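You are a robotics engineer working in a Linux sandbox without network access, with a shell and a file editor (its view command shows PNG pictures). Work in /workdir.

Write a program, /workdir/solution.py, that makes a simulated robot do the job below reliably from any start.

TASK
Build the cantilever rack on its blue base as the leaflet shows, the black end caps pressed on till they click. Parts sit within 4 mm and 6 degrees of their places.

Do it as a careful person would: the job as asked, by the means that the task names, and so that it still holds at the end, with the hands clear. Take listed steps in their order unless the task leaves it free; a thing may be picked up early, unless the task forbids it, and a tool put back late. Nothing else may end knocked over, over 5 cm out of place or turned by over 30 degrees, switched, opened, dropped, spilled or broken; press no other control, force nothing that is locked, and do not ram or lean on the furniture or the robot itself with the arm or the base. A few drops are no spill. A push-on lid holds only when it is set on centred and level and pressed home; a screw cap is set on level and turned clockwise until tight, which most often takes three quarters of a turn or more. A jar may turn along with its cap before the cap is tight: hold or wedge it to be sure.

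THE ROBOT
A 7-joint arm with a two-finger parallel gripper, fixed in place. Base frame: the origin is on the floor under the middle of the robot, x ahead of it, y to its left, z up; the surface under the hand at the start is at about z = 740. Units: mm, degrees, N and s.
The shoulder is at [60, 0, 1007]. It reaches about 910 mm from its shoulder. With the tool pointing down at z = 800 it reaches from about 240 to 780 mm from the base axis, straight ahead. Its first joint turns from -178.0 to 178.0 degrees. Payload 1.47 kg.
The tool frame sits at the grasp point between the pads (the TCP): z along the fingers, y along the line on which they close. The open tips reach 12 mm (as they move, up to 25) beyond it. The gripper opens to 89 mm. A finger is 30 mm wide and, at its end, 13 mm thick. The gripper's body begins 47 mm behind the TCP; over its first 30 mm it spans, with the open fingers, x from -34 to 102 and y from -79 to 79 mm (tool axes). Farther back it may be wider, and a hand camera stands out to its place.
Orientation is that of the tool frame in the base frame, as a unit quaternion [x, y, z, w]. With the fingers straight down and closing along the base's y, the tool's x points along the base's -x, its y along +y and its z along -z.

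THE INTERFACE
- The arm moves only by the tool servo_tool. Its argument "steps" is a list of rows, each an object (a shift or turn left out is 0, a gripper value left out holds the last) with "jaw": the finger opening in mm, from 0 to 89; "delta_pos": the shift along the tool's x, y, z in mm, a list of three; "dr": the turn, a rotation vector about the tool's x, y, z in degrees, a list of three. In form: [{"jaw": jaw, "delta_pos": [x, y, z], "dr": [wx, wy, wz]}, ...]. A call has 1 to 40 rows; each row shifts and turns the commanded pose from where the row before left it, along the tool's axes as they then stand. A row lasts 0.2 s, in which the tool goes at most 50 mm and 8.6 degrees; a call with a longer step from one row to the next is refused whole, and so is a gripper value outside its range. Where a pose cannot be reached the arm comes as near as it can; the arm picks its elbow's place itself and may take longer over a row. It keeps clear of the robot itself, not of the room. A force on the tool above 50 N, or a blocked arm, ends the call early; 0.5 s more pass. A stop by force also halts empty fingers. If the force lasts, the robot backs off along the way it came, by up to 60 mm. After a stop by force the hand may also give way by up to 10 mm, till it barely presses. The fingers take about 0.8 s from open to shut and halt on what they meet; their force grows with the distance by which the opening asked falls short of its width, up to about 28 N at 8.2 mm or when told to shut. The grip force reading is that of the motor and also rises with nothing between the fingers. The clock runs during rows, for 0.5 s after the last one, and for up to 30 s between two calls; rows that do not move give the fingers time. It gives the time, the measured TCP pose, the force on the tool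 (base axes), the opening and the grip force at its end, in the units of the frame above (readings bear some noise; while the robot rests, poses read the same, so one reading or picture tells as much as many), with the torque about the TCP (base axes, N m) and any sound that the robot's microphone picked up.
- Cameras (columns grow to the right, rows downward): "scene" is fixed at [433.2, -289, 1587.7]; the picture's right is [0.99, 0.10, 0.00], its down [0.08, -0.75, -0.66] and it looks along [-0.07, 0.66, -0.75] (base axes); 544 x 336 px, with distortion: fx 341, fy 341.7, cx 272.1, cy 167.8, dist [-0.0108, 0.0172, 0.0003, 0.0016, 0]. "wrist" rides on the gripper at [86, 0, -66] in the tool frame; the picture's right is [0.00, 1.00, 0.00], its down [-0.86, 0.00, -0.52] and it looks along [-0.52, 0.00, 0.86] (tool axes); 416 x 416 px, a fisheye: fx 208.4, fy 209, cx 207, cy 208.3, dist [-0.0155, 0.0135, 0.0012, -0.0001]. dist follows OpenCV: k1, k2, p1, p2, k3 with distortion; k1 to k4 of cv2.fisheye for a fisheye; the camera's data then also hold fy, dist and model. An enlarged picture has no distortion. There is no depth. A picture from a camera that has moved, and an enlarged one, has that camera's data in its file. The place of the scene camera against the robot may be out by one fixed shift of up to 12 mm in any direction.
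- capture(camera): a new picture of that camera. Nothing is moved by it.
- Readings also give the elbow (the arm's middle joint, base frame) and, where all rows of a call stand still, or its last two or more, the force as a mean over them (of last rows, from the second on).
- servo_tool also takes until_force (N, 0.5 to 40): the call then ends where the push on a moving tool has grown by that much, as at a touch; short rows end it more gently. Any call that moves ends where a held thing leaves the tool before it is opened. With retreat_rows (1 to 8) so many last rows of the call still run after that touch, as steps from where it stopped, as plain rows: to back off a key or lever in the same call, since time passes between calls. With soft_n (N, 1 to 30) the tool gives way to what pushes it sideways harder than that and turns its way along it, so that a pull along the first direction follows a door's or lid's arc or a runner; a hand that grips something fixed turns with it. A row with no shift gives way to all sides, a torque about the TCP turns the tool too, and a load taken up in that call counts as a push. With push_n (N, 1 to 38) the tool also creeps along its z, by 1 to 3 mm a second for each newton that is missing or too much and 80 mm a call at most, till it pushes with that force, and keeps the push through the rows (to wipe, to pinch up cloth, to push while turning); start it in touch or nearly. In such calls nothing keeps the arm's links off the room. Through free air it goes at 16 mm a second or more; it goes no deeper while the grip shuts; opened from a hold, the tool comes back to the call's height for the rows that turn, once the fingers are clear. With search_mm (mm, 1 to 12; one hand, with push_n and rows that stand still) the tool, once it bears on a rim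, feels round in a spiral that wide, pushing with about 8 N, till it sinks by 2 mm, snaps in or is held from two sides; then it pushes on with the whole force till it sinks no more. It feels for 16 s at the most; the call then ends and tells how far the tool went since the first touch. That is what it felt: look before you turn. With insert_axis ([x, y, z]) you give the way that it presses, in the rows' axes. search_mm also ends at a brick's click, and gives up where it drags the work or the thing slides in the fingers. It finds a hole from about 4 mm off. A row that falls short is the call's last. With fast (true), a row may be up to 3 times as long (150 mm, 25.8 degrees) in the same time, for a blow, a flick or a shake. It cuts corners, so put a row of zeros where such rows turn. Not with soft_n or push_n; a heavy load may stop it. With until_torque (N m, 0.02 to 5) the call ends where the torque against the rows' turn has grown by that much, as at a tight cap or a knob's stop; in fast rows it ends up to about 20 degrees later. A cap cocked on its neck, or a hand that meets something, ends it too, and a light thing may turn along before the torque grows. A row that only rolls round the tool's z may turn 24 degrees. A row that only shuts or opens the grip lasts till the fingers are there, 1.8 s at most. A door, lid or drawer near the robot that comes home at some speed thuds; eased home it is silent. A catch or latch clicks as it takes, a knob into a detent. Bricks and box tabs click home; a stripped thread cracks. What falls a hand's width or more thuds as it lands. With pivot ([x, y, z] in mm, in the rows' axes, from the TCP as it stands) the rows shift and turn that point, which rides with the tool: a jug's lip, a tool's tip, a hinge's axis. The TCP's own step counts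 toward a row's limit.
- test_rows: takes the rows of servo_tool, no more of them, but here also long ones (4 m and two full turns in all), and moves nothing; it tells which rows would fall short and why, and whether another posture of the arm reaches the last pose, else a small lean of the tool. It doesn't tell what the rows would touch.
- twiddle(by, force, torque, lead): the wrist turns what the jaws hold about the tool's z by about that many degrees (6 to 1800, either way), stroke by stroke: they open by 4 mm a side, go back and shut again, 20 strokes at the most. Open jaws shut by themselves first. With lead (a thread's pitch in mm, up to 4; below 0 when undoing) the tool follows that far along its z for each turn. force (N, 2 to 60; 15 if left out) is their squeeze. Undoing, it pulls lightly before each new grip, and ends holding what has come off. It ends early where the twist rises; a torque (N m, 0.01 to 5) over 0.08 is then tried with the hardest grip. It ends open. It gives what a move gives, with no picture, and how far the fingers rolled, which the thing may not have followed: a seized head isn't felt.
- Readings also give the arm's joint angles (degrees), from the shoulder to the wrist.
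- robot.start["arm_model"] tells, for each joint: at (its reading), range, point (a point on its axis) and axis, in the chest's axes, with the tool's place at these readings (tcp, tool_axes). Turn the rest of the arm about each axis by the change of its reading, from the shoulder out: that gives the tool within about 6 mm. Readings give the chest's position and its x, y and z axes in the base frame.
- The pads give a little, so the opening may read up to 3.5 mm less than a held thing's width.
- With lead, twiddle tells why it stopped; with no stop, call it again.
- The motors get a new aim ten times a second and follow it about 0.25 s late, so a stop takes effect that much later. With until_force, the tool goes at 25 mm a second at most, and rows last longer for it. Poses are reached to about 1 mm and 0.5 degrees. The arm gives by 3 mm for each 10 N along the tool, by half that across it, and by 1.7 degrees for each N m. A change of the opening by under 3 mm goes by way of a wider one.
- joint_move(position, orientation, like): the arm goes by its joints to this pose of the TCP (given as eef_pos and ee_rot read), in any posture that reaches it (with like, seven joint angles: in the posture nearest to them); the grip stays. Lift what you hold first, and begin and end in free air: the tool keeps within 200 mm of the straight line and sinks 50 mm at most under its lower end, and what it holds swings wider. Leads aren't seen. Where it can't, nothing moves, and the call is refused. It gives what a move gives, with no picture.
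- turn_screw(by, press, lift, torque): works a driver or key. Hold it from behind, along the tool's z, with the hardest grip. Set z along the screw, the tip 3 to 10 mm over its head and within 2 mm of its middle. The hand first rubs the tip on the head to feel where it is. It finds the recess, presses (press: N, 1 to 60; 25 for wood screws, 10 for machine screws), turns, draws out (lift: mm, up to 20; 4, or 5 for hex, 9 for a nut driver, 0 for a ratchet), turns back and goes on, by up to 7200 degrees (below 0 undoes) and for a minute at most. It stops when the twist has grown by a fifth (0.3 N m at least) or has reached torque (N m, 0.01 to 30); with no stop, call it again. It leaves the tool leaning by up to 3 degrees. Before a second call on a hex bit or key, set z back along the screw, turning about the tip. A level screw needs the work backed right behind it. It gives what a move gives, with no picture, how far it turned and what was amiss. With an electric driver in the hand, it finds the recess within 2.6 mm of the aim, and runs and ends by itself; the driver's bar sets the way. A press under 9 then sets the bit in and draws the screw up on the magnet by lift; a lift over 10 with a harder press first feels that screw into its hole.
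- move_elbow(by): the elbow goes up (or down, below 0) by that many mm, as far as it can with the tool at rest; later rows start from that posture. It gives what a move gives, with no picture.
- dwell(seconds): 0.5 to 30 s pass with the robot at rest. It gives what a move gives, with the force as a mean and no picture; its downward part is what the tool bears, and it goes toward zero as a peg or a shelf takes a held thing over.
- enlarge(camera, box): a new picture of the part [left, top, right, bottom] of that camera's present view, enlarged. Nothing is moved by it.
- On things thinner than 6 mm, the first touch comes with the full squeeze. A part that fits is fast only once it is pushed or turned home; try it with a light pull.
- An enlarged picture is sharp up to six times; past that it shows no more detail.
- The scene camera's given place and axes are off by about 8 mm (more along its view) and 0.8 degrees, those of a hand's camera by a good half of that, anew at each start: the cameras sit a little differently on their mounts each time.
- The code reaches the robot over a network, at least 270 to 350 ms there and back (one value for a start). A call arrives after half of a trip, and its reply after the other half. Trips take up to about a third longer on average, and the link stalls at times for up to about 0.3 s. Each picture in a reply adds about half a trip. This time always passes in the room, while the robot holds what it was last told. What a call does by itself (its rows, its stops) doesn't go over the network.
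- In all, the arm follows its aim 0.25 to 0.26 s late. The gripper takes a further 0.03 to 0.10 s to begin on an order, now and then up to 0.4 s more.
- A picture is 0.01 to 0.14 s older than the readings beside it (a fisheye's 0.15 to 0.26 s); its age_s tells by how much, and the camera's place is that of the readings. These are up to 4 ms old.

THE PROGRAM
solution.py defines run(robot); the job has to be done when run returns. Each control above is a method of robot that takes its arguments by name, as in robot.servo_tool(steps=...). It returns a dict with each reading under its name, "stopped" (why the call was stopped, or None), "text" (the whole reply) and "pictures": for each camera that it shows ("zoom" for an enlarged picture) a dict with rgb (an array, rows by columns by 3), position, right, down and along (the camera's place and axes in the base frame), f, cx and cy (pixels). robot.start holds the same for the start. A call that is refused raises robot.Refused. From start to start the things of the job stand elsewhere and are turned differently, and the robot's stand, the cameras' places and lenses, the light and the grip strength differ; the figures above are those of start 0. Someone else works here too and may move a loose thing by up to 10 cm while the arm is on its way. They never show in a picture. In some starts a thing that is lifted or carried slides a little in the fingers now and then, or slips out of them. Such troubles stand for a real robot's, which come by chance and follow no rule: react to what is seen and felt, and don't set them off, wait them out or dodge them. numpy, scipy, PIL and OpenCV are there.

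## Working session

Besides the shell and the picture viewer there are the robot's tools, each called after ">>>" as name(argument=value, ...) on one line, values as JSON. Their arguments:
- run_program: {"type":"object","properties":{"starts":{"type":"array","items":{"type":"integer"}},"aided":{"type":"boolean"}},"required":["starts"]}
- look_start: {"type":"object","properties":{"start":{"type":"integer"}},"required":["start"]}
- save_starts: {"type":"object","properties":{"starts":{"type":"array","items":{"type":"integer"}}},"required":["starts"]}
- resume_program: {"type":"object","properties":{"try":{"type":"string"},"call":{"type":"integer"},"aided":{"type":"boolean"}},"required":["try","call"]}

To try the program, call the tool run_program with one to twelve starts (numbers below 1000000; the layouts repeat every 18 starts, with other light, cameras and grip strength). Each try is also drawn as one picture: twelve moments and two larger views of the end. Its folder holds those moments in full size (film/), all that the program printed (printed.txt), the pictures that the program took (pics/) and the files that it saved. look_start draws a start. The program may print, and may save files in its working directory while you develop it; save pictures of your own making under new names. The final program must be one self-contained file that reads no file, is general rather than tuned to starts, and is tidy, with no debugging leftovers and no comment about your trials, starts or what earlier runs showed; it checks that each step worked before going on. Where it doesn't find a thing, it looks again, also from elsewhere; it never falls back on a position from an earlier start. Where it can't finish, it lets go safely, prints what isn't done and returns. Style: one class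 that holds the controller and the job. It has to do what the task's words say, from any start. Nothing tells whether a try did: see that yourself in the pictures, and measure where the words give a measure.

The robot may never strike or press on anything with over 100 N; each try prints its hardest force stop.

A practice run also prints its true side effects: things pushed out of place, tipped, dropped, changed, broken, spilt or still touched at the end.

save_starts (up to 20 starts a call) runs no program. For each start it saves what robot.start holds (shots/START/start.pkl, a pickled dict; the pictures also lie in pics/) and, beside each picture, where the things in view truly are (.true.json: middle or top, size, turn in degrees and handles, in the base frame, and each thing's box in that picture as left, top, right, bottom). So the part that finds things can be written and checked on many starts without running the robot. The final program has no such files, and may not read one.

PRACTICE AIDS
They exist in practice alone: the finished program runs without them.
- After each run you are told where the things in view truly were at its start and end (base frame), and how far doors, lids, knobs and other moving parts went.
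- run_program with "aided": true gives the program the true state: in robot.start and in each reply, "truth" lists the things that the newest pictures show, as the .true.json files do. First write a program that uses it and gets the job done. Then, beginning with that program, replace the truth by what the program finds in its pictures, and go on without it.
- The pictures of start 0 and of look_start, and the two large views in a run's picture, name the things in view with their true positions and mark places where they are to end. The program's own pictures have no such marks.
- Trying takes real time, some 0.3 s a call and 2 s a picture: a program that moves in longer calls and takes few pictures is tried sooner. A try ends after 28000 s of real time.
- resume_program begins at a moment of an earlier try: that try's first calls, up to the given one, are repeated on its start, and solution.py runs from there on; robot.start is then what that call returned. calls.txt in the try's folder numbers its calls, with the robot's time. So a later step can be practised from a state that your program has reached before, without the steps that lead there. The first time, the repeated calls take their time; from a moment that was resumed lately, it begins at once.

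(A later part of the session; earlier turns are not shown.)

View /tmp/a.png

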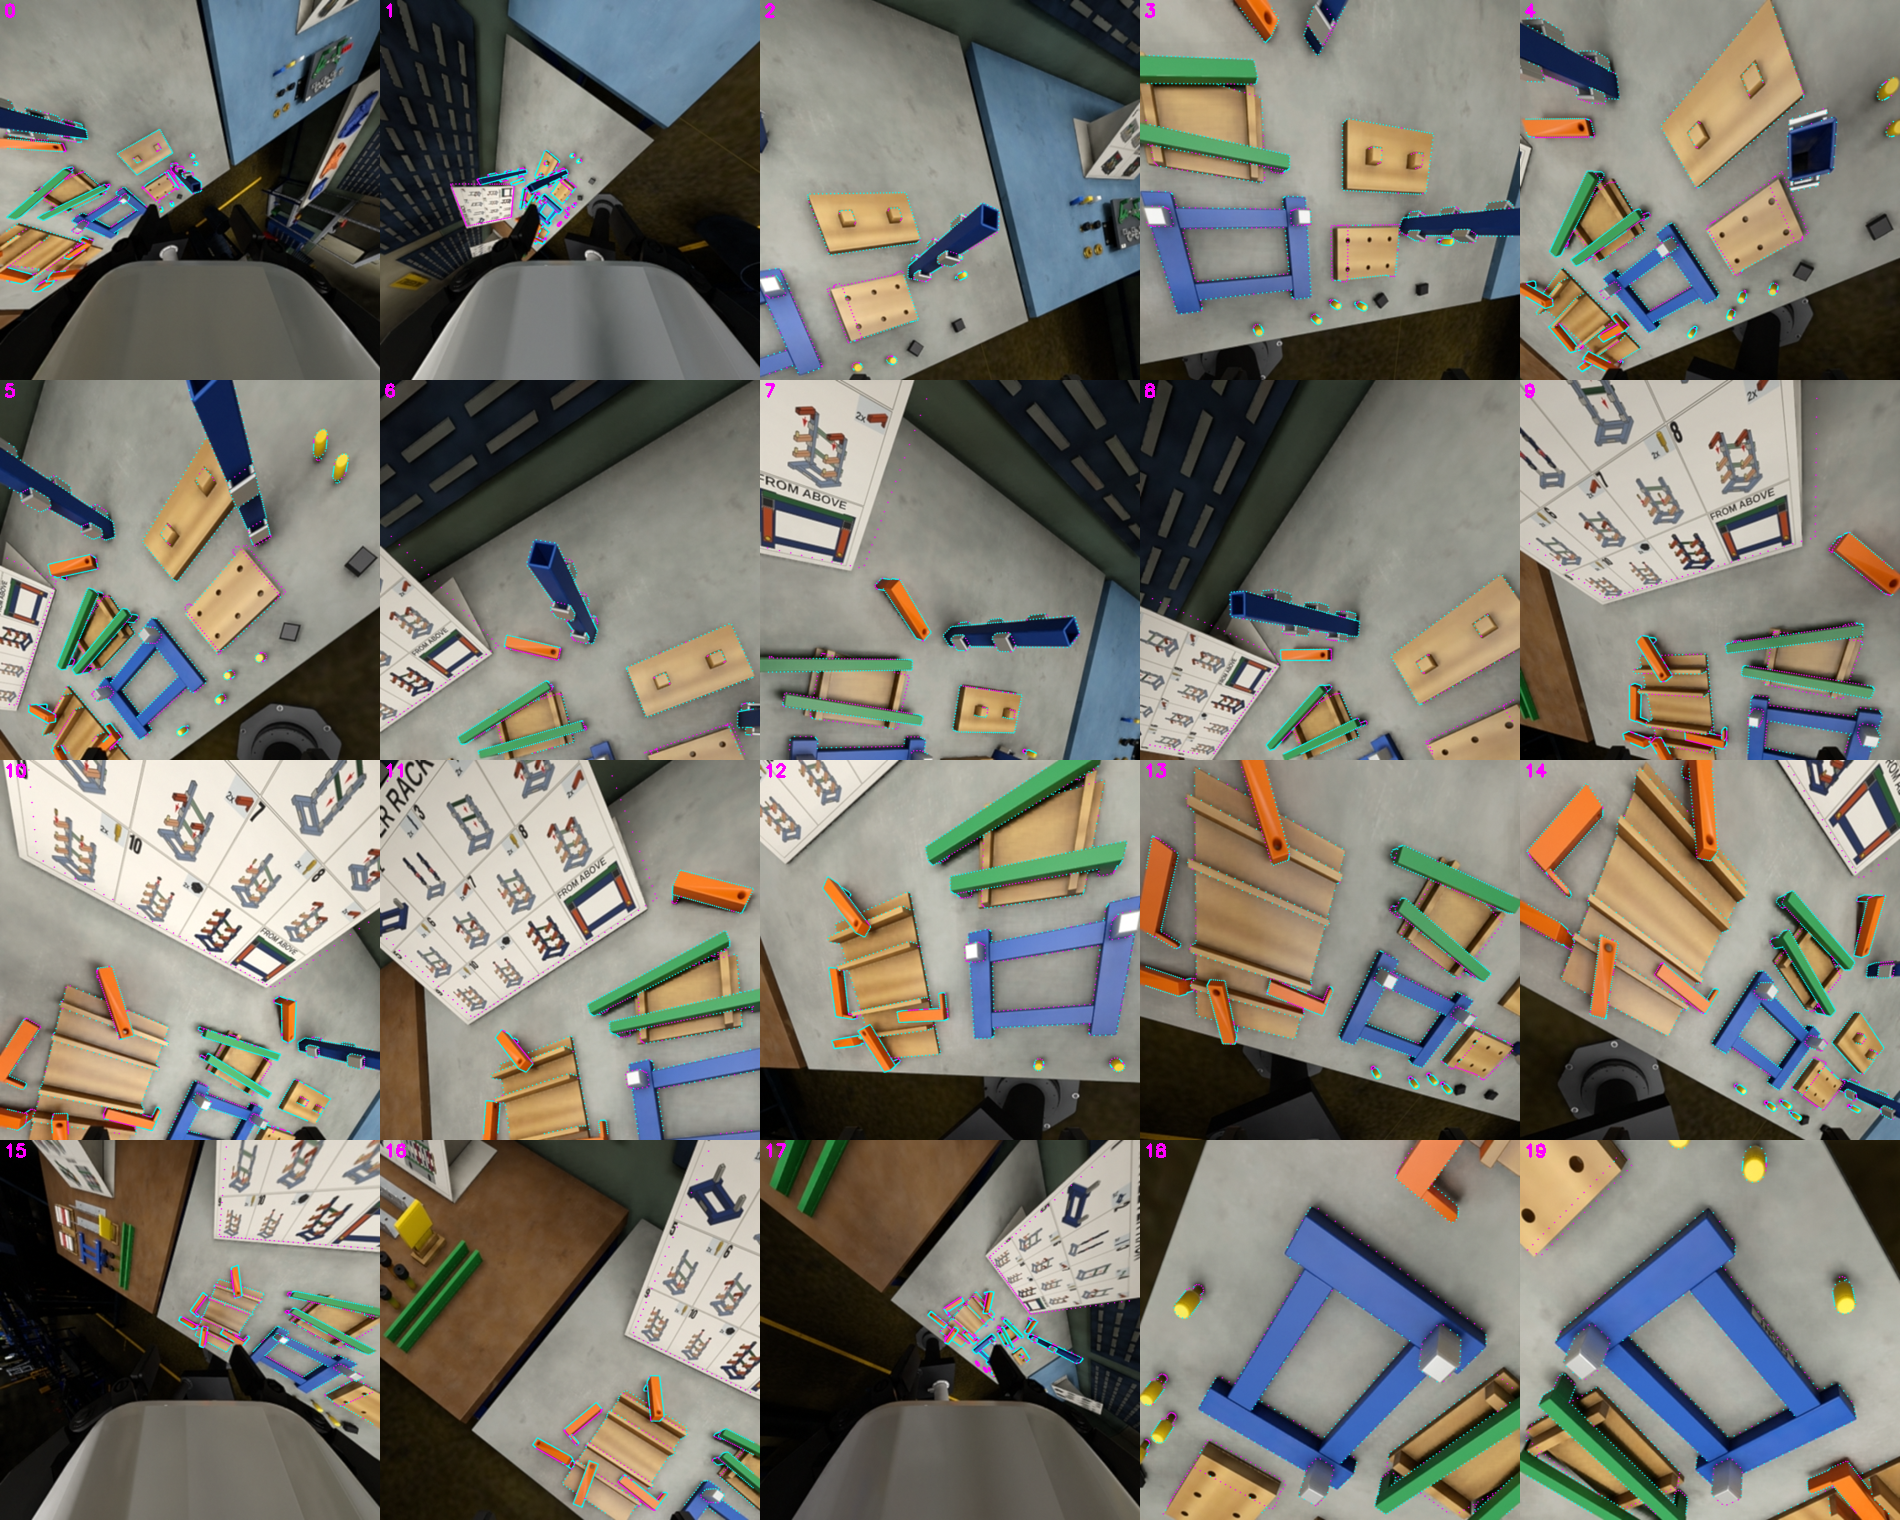

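```bash
cd /workdir; ls; ls dev dev/src; wc -l dev/src/*.py
```

```text
dev
pics
runs
shots
solution.py
start0
dev:
__pycache__
base.py
build.py
dbg.py
dv.py
gt
gt.py
meas.py
mont.py
plot.py
rack.py
samp.py
spy.py
src
t_cap.py
t_flat.py
t_ik.py
t_see.py
t_view.py

dev/src:
a_geometry.py
b_shapes.py
c_robot.py
d_vision.py
f_class.py
g_see.py
h_move.py
  139 dev/src/a_geometry.py
   81 dev/src/b_shapes.py
  123 dev/src/c_robot.py
  204 dev/src/d_vision.py
   24 dev/src/f_class.py
  330 dev/src/g_see.py
  228 dev/src/h_move.py
 1129 total
```

```bash
cd /workdir/dev/src; cat a_geometry.py b_shapes.py c_robot.py
```

```text
"""Build the cantilever rack on its base, in the order of the leaflet.

The wrist camera finds every part, holder and obstacle by fitting its known shape to the pictures. Each
part is then gripped in a way that suits its place in the rack (it is set down and gripped anew where it
lies badly), measured in the fingers, and fed into its place by sight and feel.

Lengths are in mm, angles in degrees and forces in N. A pose is a 4 x 4 matrix; so is a box, which maps the
cube from -1 to 1 to the space that it fills.
"""
from itertools import islice, product
from types import SimpleNamespace

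import cv2
import numpy as np
from scipy.cluster.vq import kmeans2
from scipy.spatial import ConvexHull
from scipy.spatial.transform import Rotation

TABLE_Z = 740.0
SHOULDER = np.array([60.0, 0.0, 1007.0])
UP = np.array([0.0, 0.0, 1.0])
CORNERS = np.array(list(product((-1.0, 1.0), repeat=3)))


# ---------------------------------------------------------------- poses and boxes

def frame(rotation=np.eye(3), position=(0, 0, 0)):
    pose = np.eye(4)
    pose[:3, :3], pose[:3, 3] = rotation, position
    return pose


def shift(x=0.0, y=0.0, z=0.0):
    return frame(position=(x, y, z))


def turn(x=0.0, y=0.0, z=0.0):
    """The pose that turns by this rotation vector."""
    return frame(cv2.Rodrigues(np.radians([x, y, z], dtype=float))[0])


def inverse(pose):
    return np.linalg.inv(pose)


def moved(pose, points):
    return points @ np.swapaxes(pose[..., :3, :3], -1, -2) + pose[..., None, :3, 3]


def unit(vectors):
    return vectors / (np.linalg.norm(vectors, axis=-1, keepdims=True) + 1e-9)


def difference(a, b):
    """The shift and the rotation vector that take pose a to pose b, in the axes of a."""
    step = inverse(a) @ b
    return np.r_[step[:3, 3], Rotation.from_matrix(step[:3, :3]).as_rotvec(degrees=True)]


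def stepped(pose, step):
    return pose @ shift(*step[:3]) @ turn(*step[3:])


def levelled(pose):
    """The same place and heading, flat on the table."""
    return shift(*pose[:2, 3], TABLE_Z) @ turn(z=np.degrees(np.arctan2(pose[1, 0], pose[0, 0])))


def azimuth(point):
    return np.degrees(np.arctan2(point[..., 1] - SHOULDER[1], point[..., 0] - SHOULDER[0]))


def radius(point):
    return np.linalg.norm(point[..., :2] - SHOULDER[:2], axis=-1)


def box(x, y, z):
    """The box that spans these ranges; a single number stands for a range about zero."""
    spans = np.array([(-s, s) if np.isscalar(s) else s for s in (x, y, z)], float)
    return frame(np.diag(np.ptp(spans, axis=1) / 2), spans.mean(1))


def halves(boxes):
    return np.linalg.norm(boxes[..., :3, :3], axis=-2)


def box_distance(points, boxes):
    """How far each point is from each box (points by boxes); below zero inside."""
    size = halves(boxes)
    axes = boxes[:, :3, :3] / size[:, None]
    local = points @ axes.transpose(1, 0, 2).reshape(3, -1)
    out = np.abs(local.reshape(len(points), -1, 3) - np.einsum('mi,mij->mj', boxes[:, :3, 3], axes)) - size
    return np.linalg.norm(np.maximum(out, 0), axis=2) + np.minimum(out.max(2), 0)


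def box_gaps(first, second):
    """The gap between the boxes of each pair, by separating axes; below zero where they overlap."""
    a, b = halves(first), halves(second)
    axes = np.swapaxes(first[:, :3, :3] / a[:, None], 1, 2)
    r = axes @ (second[:, :3, :3] / b[:, None])
    t = np.einsum('nij,nj->ni', axes, second[:, :3, 3] - first[:, :3, 3])
    q = np.abs(r)
    gap = np.maximum((np.abs(t) - a - np.einsum('nij,nj->ni', q, b)).max(1),
                     (np.abs(np.einsum('ni,nij->nj', t, r)) - b - np.einsum('ni,nij->nj', a, q)).max(1))
    after, before = [1, 2, 0], [2, 0, 1]
    across = (np.abs(t[:, before, None] * r[:, after] - t[:, after, None] * r[:, before])
              - a[:, after, None] * q[:, before] - a[:, before, None] * q[:, after]
              - b[:, None, after] * q[:, :, before] - b[:, None, before] * q[:, :, after])
    length = np.sqrt(np.maximum(1 - r * r, 1e-9))
    return np.maximum(gap, np.where(length > 0.05, across / length, -np.inf).max((1, 2)))


def clearance(bodies, obstacles, enough):
    """The least gap between each body (a row of boxes) and the obstacles, or enough if it is wider."""
    result = np.full(len(bodies), float(enough))
    if len(bodies) == 0 or len(obstacles) == 0:
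        return result
    flat = bodies.reshape(-1, 4, 4)
    centres, reach = flat[:, :3, 3], np.linalg.norm(halves(flat), axis=1) + enough
    low, high = (centres - reach[:, None]).min(0), (centres + reach[:, None]).max(0)
    extent = np.abs(obstacles[:, :3, :3]).sum(2)
    obstacles = obstacles[((obstacles[:, :3, 3] + extent > low) & (obstacles[:, :3, 3] - extent < high)).all(1)]
    for start in range(0, len(flat) if len(obstacles) else 0, 4000):
        some = slice(start, start + 4000)
        i, j = np.nonzero(box_distance(centres[some], obstacles) < reach[some, None])
        np.minimum.at(result, (i + start) // bodies.shape[1], box_gaps(flat[i + start], obstacles[j]))
    return result


def ray_hits(origin, targets, boxes):
    """How far the ray towards each target goes before it enters each box (targets by boxes)."""
    local = inverse(boxes).astype(np.float32)
    start = local[:, :3, :3] @ origin.astype(np.float32) + local[:, :3, 3]
    pace = local[:, :3, :3] @ unit(targets - origin).T.astype(np.float32)
    pace[np.abs(pace) < 1e-9] = 1e-9
    middle, half = -start[..., None] / pace, 1 / np.abs(pace)
    enter, leave = (middle - half).max(1), (middle + half).min(1)
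    return np.where((enter < leave) & (enter > 0), enter, np.inf).T


# ---------------------------------------------------------------- the things of the job

GREY, BLUE, GREEN, ORANGE, YELLOW, BLACK, WOOD, OTHER, PRINT, HIDDEN, CLAIMED = range(11)


def piece(colour, x, y, z, bevel=(0, 0), rounding=0.0, circular=False):
    """A convex piece: a box or an upright cylinder, with rounded edges or a bevel below and above."""
    bounds = box(x, y, z)
    size = halves(bounds) - rounding
    angles = np.arange(12) * np.pi / 6
    ring = 1.02 * np.c_[np.cos(angles), np.sin(angles)] if circular else CORNERS[::2, :2]
    levels = {(-size[2], bevel[0]), (bevel[0] - size[2], 0), (size[2] - bevel[1], 0), (size[2], bevel[1])}
    vertices = np.vstack([np.c_[ring * (size[:2] - inset), np.full(len(ring), h)] for h, inset in levels])
    return SimpleNamespace(colour=colour, box=bounds, rounding=rounding, vertices=vertices + bounds[:3, 3])


def shape(pieces, spacing, count=1):
    """Points along the edges, on the faces and inside of a thing, by which it is matched to pictures."""
    boxes = np.array([p.box for p in pieces])
    edges, faces = [], []
    random = np.random.default_rng(0)
    for number, part in enumerate(pieces):
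        hull = ConvexHull(part.vertices)
        for corners, neighbours, plane in zip(hull.points[hull.simplices], hull.neighbors, hull.equations):
            area = np.linalg.norm(np.cross(corners[1] - corners[0], corners[2] - corners[0])) / 2
            mix = random.dirichlet((1, 1, 1), int(np.ceil(area / (1.5 * spacing) ** 2)))
            faces += [np.r_[m @ corners, plane[:3], area / len(mix), number] for m in mix]
            for k, other in enumerate(hull.equations[neighbours]):
                if plane[:3] @ other[:3] < 0.999 and tuple(plane) < tuple(other):
                    a, b = corners[k - 1], corners[k - 2]
                    n = max(1, round(np.linalg.norm(b - a) / spacing))
                    edges += [np.r_[a + (b - a) * (i + 0.5) / n, unit(b - a), plane[:3], other[:3], number]
                              for i in range(n)]
    edges, faces = np.array(edges), np.array(faces)
    colours = np.array([p.colour for p in pieces])
    volumes = halves(boxes).prod(1) * (colours == colours[0])
    owners = random.choice(len(pieces), 400, p=volumes ** 0.7 / (volumes ** 0.7).sum())
    inside = moved(boxes[owners], random.uniform(-0.7, 0.7, (400, 1, 3)))[:, 0]
    corners = moved(boxes, CORNERS).reshape(-1, 3)
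    return SimpleNamespace(
        count=count, boxes=boxes, colours=colours, corners=corners, inside=inside,
        vertices=np.vstack([p.vertices for p in pieces]), rounding=np.array([p.rounding for p in pieces]),
        centre=volumes @ boxes[:, :3, 3] / volumes.sum(), reach=np.linalg.norm(corners, axis=1).max(),
        edge=edges[:, :3], tangent=edges[:, 3:6], sides=edges[:, 6:12].reshape(-1, 2, 3),
        edge_piece=edges[:, 12].astype(int),
        face=faces[:, :3], normal=faces[:, 3:6], area=faces[:, 6], face_piece=faces[:, 7].astype(int))


SPIGOTS = (-90, 90)
FRONT_POCKETS = (-80, -2, 76)
BACK_POCKETS = (-60, 40)
SHAPES = {
    'base': shape([piece(BLUE, (x - 16, x + 16), 80, (0, 22), rounding=1.5) for x in SPIGOTS]
                  + [piece(BLUE, 76, (y - 12.5, y + 12.5), (0, 21.3), rounding=1.5) for y in (-50, 50)]
                  + [piece(GREY, (x - 10, x + 10), (40, 60), (22, 62), bevel=(0, 2)) for x in SPIGOTS], 7),
    'upright': shape([piece(BLUE, 12.5, 12.5, 120)]
                     + [piece(GREY, 12, (-23, -12.5), (z - 26, z)) for z in FRONT_POCKETS]
                     + [piece(GREY, 12, (12.5, 23), (z - 26, z)) for z in BACK_POCKETS], 5, count=2),
    'tie': shape([piece(GREEN, 100, 7.5, (5.5, 20.5))]
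                 + [piece(GREEN, (x - 8, x + 8), (-7.5, -1.5), (-20.5, 5.5), bevel=(1.5, 0)) for x in SPIGOTS],
                 4, count=2),
    'arm': shape([piece(ORANGE, 10, (-49, 49), (3, 23)),
                  piece(ORANGE, 8, (43, 49), (-23, 3), bevel=(1.5, 0))], 3, count=6),
    'pin': shape([piece(YELLOW, 7, 7, (-5, 19), bevel=(0, 1.5), circular=True),
                  piece(YELLOW, 4, 4, (-19, -5), bevel=(1.5, 0), circular=True)], 2.5, count=6),
    'cap': shape([piece(BLACK, 12.5, 12.5, (-2.5, 9.5), bevel=(0, 2)),
                  piece(BLACK, 10, 10, (-9.5, -2.5), bevel=(1, 0))], 2.5, count=2),
    'arm holder': shape([piece(WOOD, 85, 135, (0, 8))]
                        + [piece(WOOD, 85, (y - 4, y + 4), (8, 36.5)) for y in (-77.2, -29.2, 57.8, 105.8)], 9),
    'tie holder': shape([piece(WOOD, 70, 48, (0, 8))]
                        + [piece(WOOD, (x - 5, x + 5), 48, (8, 27.5)) for x in (-55, 55)], 6),
    'upright holder': shape([piece(WOOD, 85, 45, (0, 18))]
                            + [piece(WOOD, (x - 9, x + 9), 9, (18, 36)) for x in (-42, 42)], 6),
    'pin holder': shape([piece(WOOD, 65, 45, (0, 22))], 6),
    'leaflet': shape([piece(PRINT, 210, (0, 297), (-3, 0))], 12),
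}
LEAFLET_LEAN = shift(z=5) @ turn(x=60)
LEAFLET_BACK = inverse(LEAFLET_LEAN) @ np.array([box(210, (30 * k + 10, 190), (0, 52 * k + 10)) for k in range(1, 5)])
PARTS = ('upright', 'tie', 'arm', 'pin', 'cap')


# ---------------------------------------------------------------- the robot

JOINT_POINTS = np.array([[60, 0, 1007], [60, 0, 1007], [60, 0, 1300], [112.5, 0, 1300],
                         [35, 0, 1642.5], [35, 0, 1642.5], [-41, 0, 1739.5]])
TOOL_AT_ZERO = shift(-41, 0, 1889.25) @ turn(z=180)
JOINT_LOW = np.array([-175, -116, -175, -3, -175, -95, -175.0])
JOINT_HIGH = np.array([175, 118, 175, 181, 175, 178, 175.0])
LINKS = ((2, box((5, 170), 75, (1130, 1360))), (3, box((-15, 160), 75, (1250, 1480))),
         (4, box((-15, 85), 80, (1480, 1690))), (5, box((-82, 80), 48, (1595, 1700))))
POLE = box((-121, -69), (149, 201), (TABLE_Z, 1900))
COLUMN = box((-5, 125), 65, (TABLE_Z, 1070))
TABLE = box(600, 350, (0, 2 * TABLE_Z))
GROUND = box(1500, 1500, (TABLE_Z - 200, TABLE_Z))
CAMERA = shift(86.4, 0, -66.3) @ turn(y=-31.165) @ turn(z=90)
HAND = np.array([box(25, 51, (-75, -47)), box(38, 50, (-190, -75)), box(6, 80, (-90, -45)),
                 box((-54, -30), 17, (-122, -85)), shift(91, 0, -83) @ turn(y=-31) @ box(12.5, 12.5, 12.5),
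                 shift(57, 0, -110) @ turn(y=-33) @ box(30, 5, 5)])
WIDE_OPEN = 88.0


def fingertip(gap):
    """How far the fingers reach beyond the tool's origin at this opening."""
    return np.sqrt(55 ** 2 - (gap / 2 - 9) ** 2) - 29.7


def fingers(gap):
    """The boxes of both fingers in the tool's frame, from the tips back."""
    tip = fingertip(gap)
    steps = ((7.5, 10, 0), (12, 25, 10), (17, 42, 25), (31, 72, 42))
    return np.array([box(16, sorted((side * gap / 2, side * (gap / 2 + thick))), (tip - back, tip - front))
                     for thick, back, front in steps for side in (-1, 1)])


def link_poses(joints):
    """For each row of joint angles, how each of the seven links has moved from the zero posture."""
    angles = np.radians(joints)
    steps = np.tile(np.eye(4), (len(joints), 7, 1, 1))
    for k in range(7):
        i, j = (2, 0) if k % 2 else (0, 1)
        steps[:, k, i, i] = steps[:, k, j, j] = np.cos(angles[:, k])
        steps[:, k, j, i] = np.sin(angles[:, k])
        steps[:, k, i, j] = -steps[:, k, j, i]
        steps[:, k, :3, 3] = JOINT_POINTS[k] - steps[:, k, :3, :3] @ JOINT_POINTS[k]
        if k:
            steps[:, k] = steps[:, k - 1] @ steps[:, k]
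    return steps


def tool_poses(joints):
    return link_poses(joints)[:, 6] @ TOOL_AT_ZERO


def link_boxes(joints):
    links = link_poses(joints)
    return np.stack([links[:, k] @ bounds for k, bounds in LINKS], axis=1)


def solve_joints(targets, joints, rounds=14):
    """Joint angles for these tool poses near the given ones, and whether each pose is reached."""
    joints = np.array(joints, float)
    freedom = np.array([1, 1, 0.15, 1, 1, 1, 1])
    for _ in range(rounds):
        links = link_poses(joints)
        tool = links[:, 6] @ TOOL_AT_ZERO
        twist = np.cross(tool[:, :3, :3], targets[:, :3, :3], axis=1).sum(2) / 2
        error = np.c_[targets[:, :3, 3] - tool[:, :3, 3], 200 * twist]
        axes = np.stack([links[:, k, :3, 1 if k % 2 else 2] for k in range(7)], axis=1)
        pivots = np.einsum('nkij,kj->nki', links[:, :, :3, :3], JOINT_POINTS) + links[:, :, :3, 3]
        jacobian = np.concatenate([np.cross(axes, tool[:, None, :3, 3] - pivots), 200 * axes], axis=2)
        jacobian *= freedom[:, None]
        square = np.swapaxes(jacobian, 1, 2) @ jacobian + 30 * np.eye(6)
        step = np.degrees(jacobian @ np.linalg.solve(square, error[..., None]))[..., 0] * freedom
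        joints += step * np.minimum(1, 25 / (np.abs(step).max(1, keepdims=True) + 1e-9))
    error = tool_poses(joints) - targets
    joints[:, ::2] = (joints[:, ::2] + 180) % 360 - 180
    return joints, (np.abs(error[:, :3, 3]).max(1) < 0.5) & (np.abs(error[:, :3, :3]).max((1, 2)) < 0.005)


def first_guess(targets, swing, flip):
    """Rough joint angles for tool poses, with the elbow swung aside and the wrist flipped or not."""
    joints = np.zeros((len(targets), 7))
    wrist = targets[:, :3, 3] - 247 * targets[:, :3, 2]
    offset = -76 * flip * unit(np.cross(targets[:, :3, 2], turn(z=90)[:3, :3].dot((wrist - SHOULDER).T).T))
    for _ in range(3):
        centre = wrist - offset
        span = np.clip(np.linalg.norm(centre - SHOULDER, axis=1), 120, 640)
        joints[:, 3] = 180 - np.degrees(np.arccos((297.7 ** 2 + 351.2 ** 2 - span ** 2) / (2 * 297.7 * 351.2))) + 22.9
        joints[:, [0, 1, 4, 5, 6]], joints[:, 2] = 0, swing
        reach = moved(link_poses(joints)[:, 3], JOINT_POINTS[4:5])[:, 0] - SHOULDER
        rise = np.clip((centre[:, 2] - SHOULDER[2]) / np.hypot(reach[:, 0], reach[:, 2]), -1, 1)
        joints[:, 1] = np.degrees(np.arccos(rise) - np.arctan2(reach[:, 0], reach[:, 2]))
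        joints[:, 0] = azimuth(centre) - azimuth(moved(link_poses(joints)[:, 3], JOINT_POINTS[4:5])[:, 0])
        r = np.swapaxes(link_poses(joints)[:, 3, :3, :3], 1, 2) @ targets[:, :3, :3] @ TOOL_AT_ZERO[:3, :3].T
        joints[:, 4] = np.degrees(np.arctan2(flip * r[:, 1, 2], flip * r[:, 0, 2]))
        joints[:, 5] = flip * np.degrees(np.arccos(np.clip(r[:, 2, 2], -1, 1)))
        joints[:, 6] = np.degrees(np.arctan2(flip * r[:, 2, 1], -flip * r[:, 2, 0]))
        offset = -76 * link_poses(joints)[:, 5, :3, 0]
    return joints


def awkwardness(joints):
    """A cost for postures near the joints' limits or near a straight elbow or wrist; infinite too near."""
    spare = np.minimum(joints - JOINT_LOW, JOINT_HIGH - joints).min(1)
    cost = (np.maximum(30 - spare, 0) / 12) ** 2 + (np.maximum(55 - joints[:, 3], 0) / 15) ** 2
    cost += (np.maximum(22 - np.abs(joints[:, 5]), 0) / 12) ** 2 + (joints[:, 2] / 45) ** 2
    cost += (np.maximum(-35 - joints[:, 1], 0) / 15) ** 2 + (joints[:, 4] / 150) ** 2 + (joints[:, 5] < 0)
    return np.where((spare > 7) & (joints[:, 3] > 30), cost, np.inf)


def postures(targets):
    """The most comfortable joint angles for each tool pose, and their cost."""
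    best, cost = np.zeros((len(targets), 7)), np.full(len(targets), np.inf)
    reachable = np.linalg.norm(targets[:, :3, 3] - 247 * targets[:, :3, 2] - SHOULDER, axis=1) < 725
    for swing, flip in ((0, 1), (0, -1), (30, 1), (-30, 1), (30, -1), (-30, -1)):
        todo = np.flatnonzero(reachable & (cost > 0.5 + (flip < 0) + abs(swing) / 60))
        if len(todo):
            joints, reached = solve_joints(targets[todo], first_guess(targets[todo], swing, flip), 10)
            price = np.where(reached, awkwardness(joints), np.inf)
            better = price < cost[todo]
            best[todo[better]], cost[todo[better]] = joints[better], price[better]
    return best, cost
```

```bash
cd /workdir/dev/src; cat d_vision.py f_class.py
```

```text
# ---------------------------------------------------------------- pictures

def table_colour(rgb, guess, tolerance):
    """The colour of the grey table in this picture: that of the pixels with nearly the tint of the guess."""
    pixels = cv2.blur(rgb, (3, 3))[::3, ::3].reshape(-1, 3)
    light = pixels / guess
    alike = (np.ptp(light, axis=1) < tolerance * light.mean(1)) & (light.mean(1) > 0.6)
    return np.median(pixels[alike], axis=0) if alike.mean() > 0.06 else guess


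def colour_labels(rgb, grey):
    """The colour of each pixel. Hues are taken in linear light, where glare doesn't change them."""
    smooth = cv2.GaussianBlur(rgb.astype(np.float32), (0, 0), 0.6)
    light = smooth / grey.astype(np.float32)
    hue = (cv2.cvtColor(light ** 2.2, cv2.COLOR_RGB2HSV)[..., 0] + 20) % 360 - 20
    value, chroma = light.max(2), np.ptp(light, axis=2)
    pure = chroma / (value + 1e-6)
    bluish = cv2.GaussianBlur(light[..., 2] - light[..., 1], (0, 0), 1.2) > 0.025 * value + 0.003
    label = np.full(hue.shape, OTHER, np.uint8)
    label[pure < 0.16] = GREY
    label[((value < 0.45) & (chroma < 0.07)) | ((value < 0.85) & (pure < 0.16) & bluish)] = BLACK
    label[(hue > 222) & (hue < 250) & (pure > 0.24) & (chroma > 0.055)] = BLUE
    label[(hue > 90) & (hue < 150) & (pure > 0.22) & (chroma > 0.04)] = GREEN
    warm = (hue < 68) & (pure > 0.16) & (chroma > 0.1)
    label[warm] = WOOD
    label[warm & (hue > 45 - 18 * pure) & ((pure > 0.36) | (hue > 56)) & (value > 0.4)] = YELLOW
    label[warm & (pure > 0.3) & (hue < np.where(smooth[..., 0] > 247, 26, 4.5 + 12.5 * value))] = ORANGE
    return label


def project(view, eye, points):
    """The pixels at which a camera with the pose eye shows these points, and their depths."""
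    local = (points - eye[:3, 3]) @ eye[:3, :3]
    depth = np.maximum(local[..., 2], 1.0)
    return local[..., :2] / depth[..., None] * view.f + view.centre, depth


def labels_at(label, pixels):
    index = np.rint(pixels).astype(int)
    x, y = index[..., 0], index[..., 1]
    inside = (x >= 0) & (y >= 0) & (x < label.shape[1]) & (y < label.shape[0])
    return np.where(inside, label.ravel()[np.where(inside, y * label.shape[1] + x, 0)], HIDDEN)


def spread_over(view, eye, image, corner, pitch, size):
    """What a picture shows at each point of a grid (x, y, z); zero where the point is out of sight."""
    lens = np.array([[view.f, 0, view.centre[0]], [0, view.f, view.centre[1]], [0, 0, 1]])
    grid = lens @ (inverse(eye) @ frame(np.diag(pitch), corner))[:3]
    flat = grid[2, 0] * np.arange(size[0])[:, None] + grid[2, 1] * np.arange(size[1])
    layers = np.zeros((size[2], size[0], size[1], *image.shape[2:]), np.float32)
    for k, layer in enumerate(layers):
        plane = np.c_[grid[:, 1], grid[:, 0], grid[:, 3] + k * grid[:, 2]]
        cv2.warpPerspective(image, plane, (size[1], size[0]), layer, cv2.INTER_LINEAR | cv2.WARP_INVERSE_MAP)
        if flat.min() + plane[2, 2] < 20:
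            layer[flat + plane[2, 2] < 20] = 0
    return np.moveaxis(layers, 0, 2)


def outline_mask(view, eye, boxes, grow):
    """The pixels that these boxes cover when they are grown by so many mm."""
    mask = np.zeros(view.label.shape, np.uint8)
    pixels, depth = project(view, eye, moved(boxes, CORNERS * (1 + grow / halves(boxes))[:, None]))
    for corners in pixels[depth.min(1) > 5]:
        cv2.fillConvexPoly(mask, cv2.convexHull(np.rint(corners).astype(np.int32)), 1)
    return mask > 0


def votes_for(colour):
    """How strongly a pixel with each label speaks for or against a thing of this colour."""
    votes = np.full(CLAIMED + 1, -0.15)
    votes[[GREY, OTHER, PRINT, WOOD, BLACK, HIDDEN, CLAIMED]] = -1, -0.7, -1, -0.5, -0.4, 0, 0
    votes[colour] = 0.3 if colour == GREY else 1
    if colour == GREY:
        votes[[BLUE, BLACK, OTHER, WOOD]] = -1, 0, 0, -0.2
    return votes


VOTES = np.array([votes_for(colour) for colour in range(PRINT + 1)])
TABLE_VOTES = np.array([1, 0.5, 1, 1, 0, -1, 0, -1.5, 0, 0, 0])
TAPS = np.arange(-10, 11)
LAGS = TAPS[:, None] - TAPS[4:-4]
SLOPE = (LAGS * np.exp(-LAGS ** 2 / 4.5) / 4.3).astype(np.float32)
STEP = (-np.sign(LAGS) * (np.abs(LAGS) <= 4) / 4).astype(np.float32)


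def find_edges(view, pixels, pace, colour, sense):
    """Search across edges, six paces either way, for where a colour ends (sense 1), begins (-1) or is shaded (0).

    Gives how many paces off each edge lies, whether there is one, and whether another part covers the spot.
    """
    grid = (pixels[:, None] + pace[:, None] * TAPS[:, None]).astype(np.float32)
    tone = np.swapaxes(cv2.remap(view.tone, grid, None, cv2.INTER_LINEAR), 1, 2)
    slope = tone @ SLOPE
    slope = np.linalg.norm(slope - 0.6 * slope.mean(1, keepdims=True), axis=1)
    labels = cv2.remap(view.label, grid, None, cv2.INTER_NEAREST)
    within = labels == colour[:, None]
    covered = ((labels >= BLUE) & (labels <= YELLOW) & ~within)[:, 5:11].mean(1) > 0.6
    change = np.where(sense[:, None] == 0, 1, np.clip(within @ STEP * sense[:, None], 0, 1))
    rows = np.arange(len(pixels))
    best = (slope * (0.05 + change) * np.exp(-(TAPS[4:-4] / 9) ** 2)).argmax(1).clip(1, 11)
    for _ in range(2):
        best = (best + slope[rows[:, None], best[:, None] + (-1, 0, 1)].argmax(1) - 1).clip(1, 11)
    a, b, c = (slope[rows, best + k] for k in (-1, 0, 1))
    found = (b >= np.maximum(a, c)) & (change[rows, best] > 0.2) & ((sense != 0) | (b > 0.025 * tone.mean((1, 2))))
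    return best - 6 + np.clip((a - c) / np.minimum(2 * (a - 2 * b + c), -1e-9), -1, 1), found, covered


def match_edges(form, eye, view, reach, others):
    """Look for the outline of a shape within reach of where it should be.

    The camera's pose eye and the other things (boxes, colours) are given in the shape's frame. For each
    visible point of the outline this gives its place, its outward direction, how far out the picture shows
    it, whether it does, the size of a pixel there, and a weight that is lower where no colour changes.
    """
    origin = eye[:3, 3]
    facing = np.einsum('nkj,nj->nk', form.sides, origin - form.edge)
    on = np.flatnonzero(facing[:, 0] * facing[:, 1] < 0)
    out = unit(np.cross(form.tangent[on], form.edge[on] - origin))
    out *= np.sign(np.einsum('nj,nkj->n', out, form.sides[on]))[:, None]
    owner = form.edge_piece[on]
    points = form.edge[on] + out * form.rounding[owner, None]
    pixels, depth = project(view, eye, points)
    keep = (depth > 20) & (pixels > 6).all(1) & (pixels < np.array(view.label.shape[::-1]) - 7).all(1)
    points, out, owner, pixels = points[keep], out[keep], owner[keep], pixels[keep]
    if len(points) == 0:
        return points, out, np.zeros(0), np.zeros(0, bool), np.zeros(0), np.zeros(0)
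    across = project(view, eye, points + out)[0] - pixels
    grain = 1 / np.linalg.norm(across, axis=1)
    boxes, colours = np.concatenate([form.boxes, others[0]]), np.concatenate([form.colours, others[1]])
    aside = out * np.maximum(0.8, 1.3 * grain)[:, None]
    hits = ray_hits(origin, np.vstack([points - aside, points + aside]), boxes).reshape(2, len(points), -1)
    hits[:, np.arange(len(points)), owner] = np.inf
    nearest = hits.min(2) - np.linalg.norm(points - origin, axis=1)
    own, beyond = colours[owner], np.where(np.isfinite(nearest[1]), colours[hits[1].argmin(1)], GREY)
    sense = np.where(own == GREY, -1 * (beyond == BLUE), beyond != own)
    keep = (nearest[0] > -2.5) & (nearest[1] > np.where(sense == 0, 4, -6)) & ((sense != 0) | (reach <= 4))
    if not keep.any():
        return points[keep], out[keep], np.zeros(0), np.zeros(0, bool), np.zeros(0), np.zeros(0)
    pace = np.maximum(reach / 6, grain[keep] / 2)
    offset, found, covered = find_edges(view, pixels[keep], across[keep] * pace[:, None],
                                        np.where(own == GREY, beyond, own)[keep], sense[keep])
    weight = np.where(sense[keep] == 0, 0.4, 1) * np.where(covered, 0.1, 1)
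    return points[keep], out[keep], offset * pace, found, grain[keep], weight


def match_faces(form, eye, view, label, others):
    """The visible area of a shape, the part of it that has the right colour, and the sum of its votes."""
    origin = eye[:3, 3]
    area = form.area * np.einsum('nj,nj->n', form.normal, unit(origin - form.face))
    seen = labels_at(label, project(view, eye, form.face)[0])
    on = np.flatnonzero((area > 0) & (seen != HIDDEN))
    if len(on) == 0:
        return np.zeros(3)
    hits = ray_hits(origin, form.face[on], np.concatenate([form.boxes, others[0]]))
    hits[np.arange(len(on)), form.face_piece[on]] = np.inf
    on = on[hits.min(1) > np.linalg.norm(form.face[on] - origin, axis=1) - 1.5]
    colour = form.colours[form.face_piece[on]]
    painted = colour != GREY
    return np.array([painted, painted & (seen[on] == colour), VOTES[colour, seen[on]]]) @ area[on]


def edge_rows(points, out):
    """How far each outline point moves outward for a step (shift, rotation vector) of its frame."""
    return np.c_[out, np.radians(np.cross(points, out))]


def firmness(spreads, about=np.eye(4)):
    """Rows that hold a pose to where it is, within these spreads of shift and turn in the frame about."""
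    axes = about[:3, :3].T
    rows = np.r_[edge_rows(np.tile(about[:3, 3], (3, 1)), axes), np.c_[np.zeros((3, 3)), axes]]
    return rows / np.array(spreads, float)[:, None]


def robust_step(rows, offsets, weights, scales, holds, drift):
    """The step that best explains the offsets, paying little heed to those far beyond their scales."""
    step = np.zeros(rows.shape[1])
    for widen in (2.0, 1.4, 1.0, 1.0):
        trust = weights / (1 + ((offsets - rows @ step) / (widen * scales)) ** 2)
        step = np.linalg.solve(rows.T @ (rows * trust[:, None]) + holds.T @ holds,
                               rows.T @ (offsets * trust) - holds.T @ holds @ drift)
    return step


# The frame of each part's main piece with z along its axis, the leans of that axis that are searched, and
# the turns that leave the main piece in the same space.
ROLLS = [turn(x=flip) @ turn(z=roll) for flip in (0, 180) for roll in (0, 90, 180, 270)]
SPINES = {'upright': (np.eye(4), (0, 80, 85, 90), ROLLS),
          'tie': (shift(z=13) @ turn(y=90), (0, 70, 78, 84, 90), ROLLS),
          'arm': (shift(z=13) @ turn(x=90), (0, 45, 60, 74, 82, 90), ROLLS),
          'pin': (shift(z=7), (0, 90), ROLLS[::4]),
          'cap': (shift(z=1), (0, 90), ROLLS[::4] + [roll @ turn(x=90) for roll in ROLLS[:4]])}
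CELL = 6.0
DEBUG = lambda *a: None
FLAT = firmness((30, 30, 0.3, 0.1, 0.1, 15))


def leeway(kind, pose):
    """How firmly a first guess at a pose is held. A cap's outline tells too little of how it leans."""
    if kind not in PARTS:
        return FLAT
    lean = {'cap': 0.2, 'pin': 4}.get(kind, 15)
    return firmness((10, 10, 10, lean, lean, 15), frame(pose[:3, :3].T))


class Stuck(Exception):
    """A step didn't work out."""


class RackBuilder:
    """Sees, plans and builds."""

    def __init__(self, robot):
        self.robot = robot
        self.reading = robot.start
        self.mount = CAMERA
        self.greys = []
        self.table = None
        self.things = []
        self.views = []
        self.resting = False
        self.unexplored = np.array([box(1200, 1200, (TABLE_Z, 1005))])
        self.bias = np.zeros(3)
        self.tool = frame(Rotation.from_quat(self.reading['ee_rot']).as_matrix(), self.reading['eef_pos'])
        self.held = None
        self.grip = None
        self.made = 0
```

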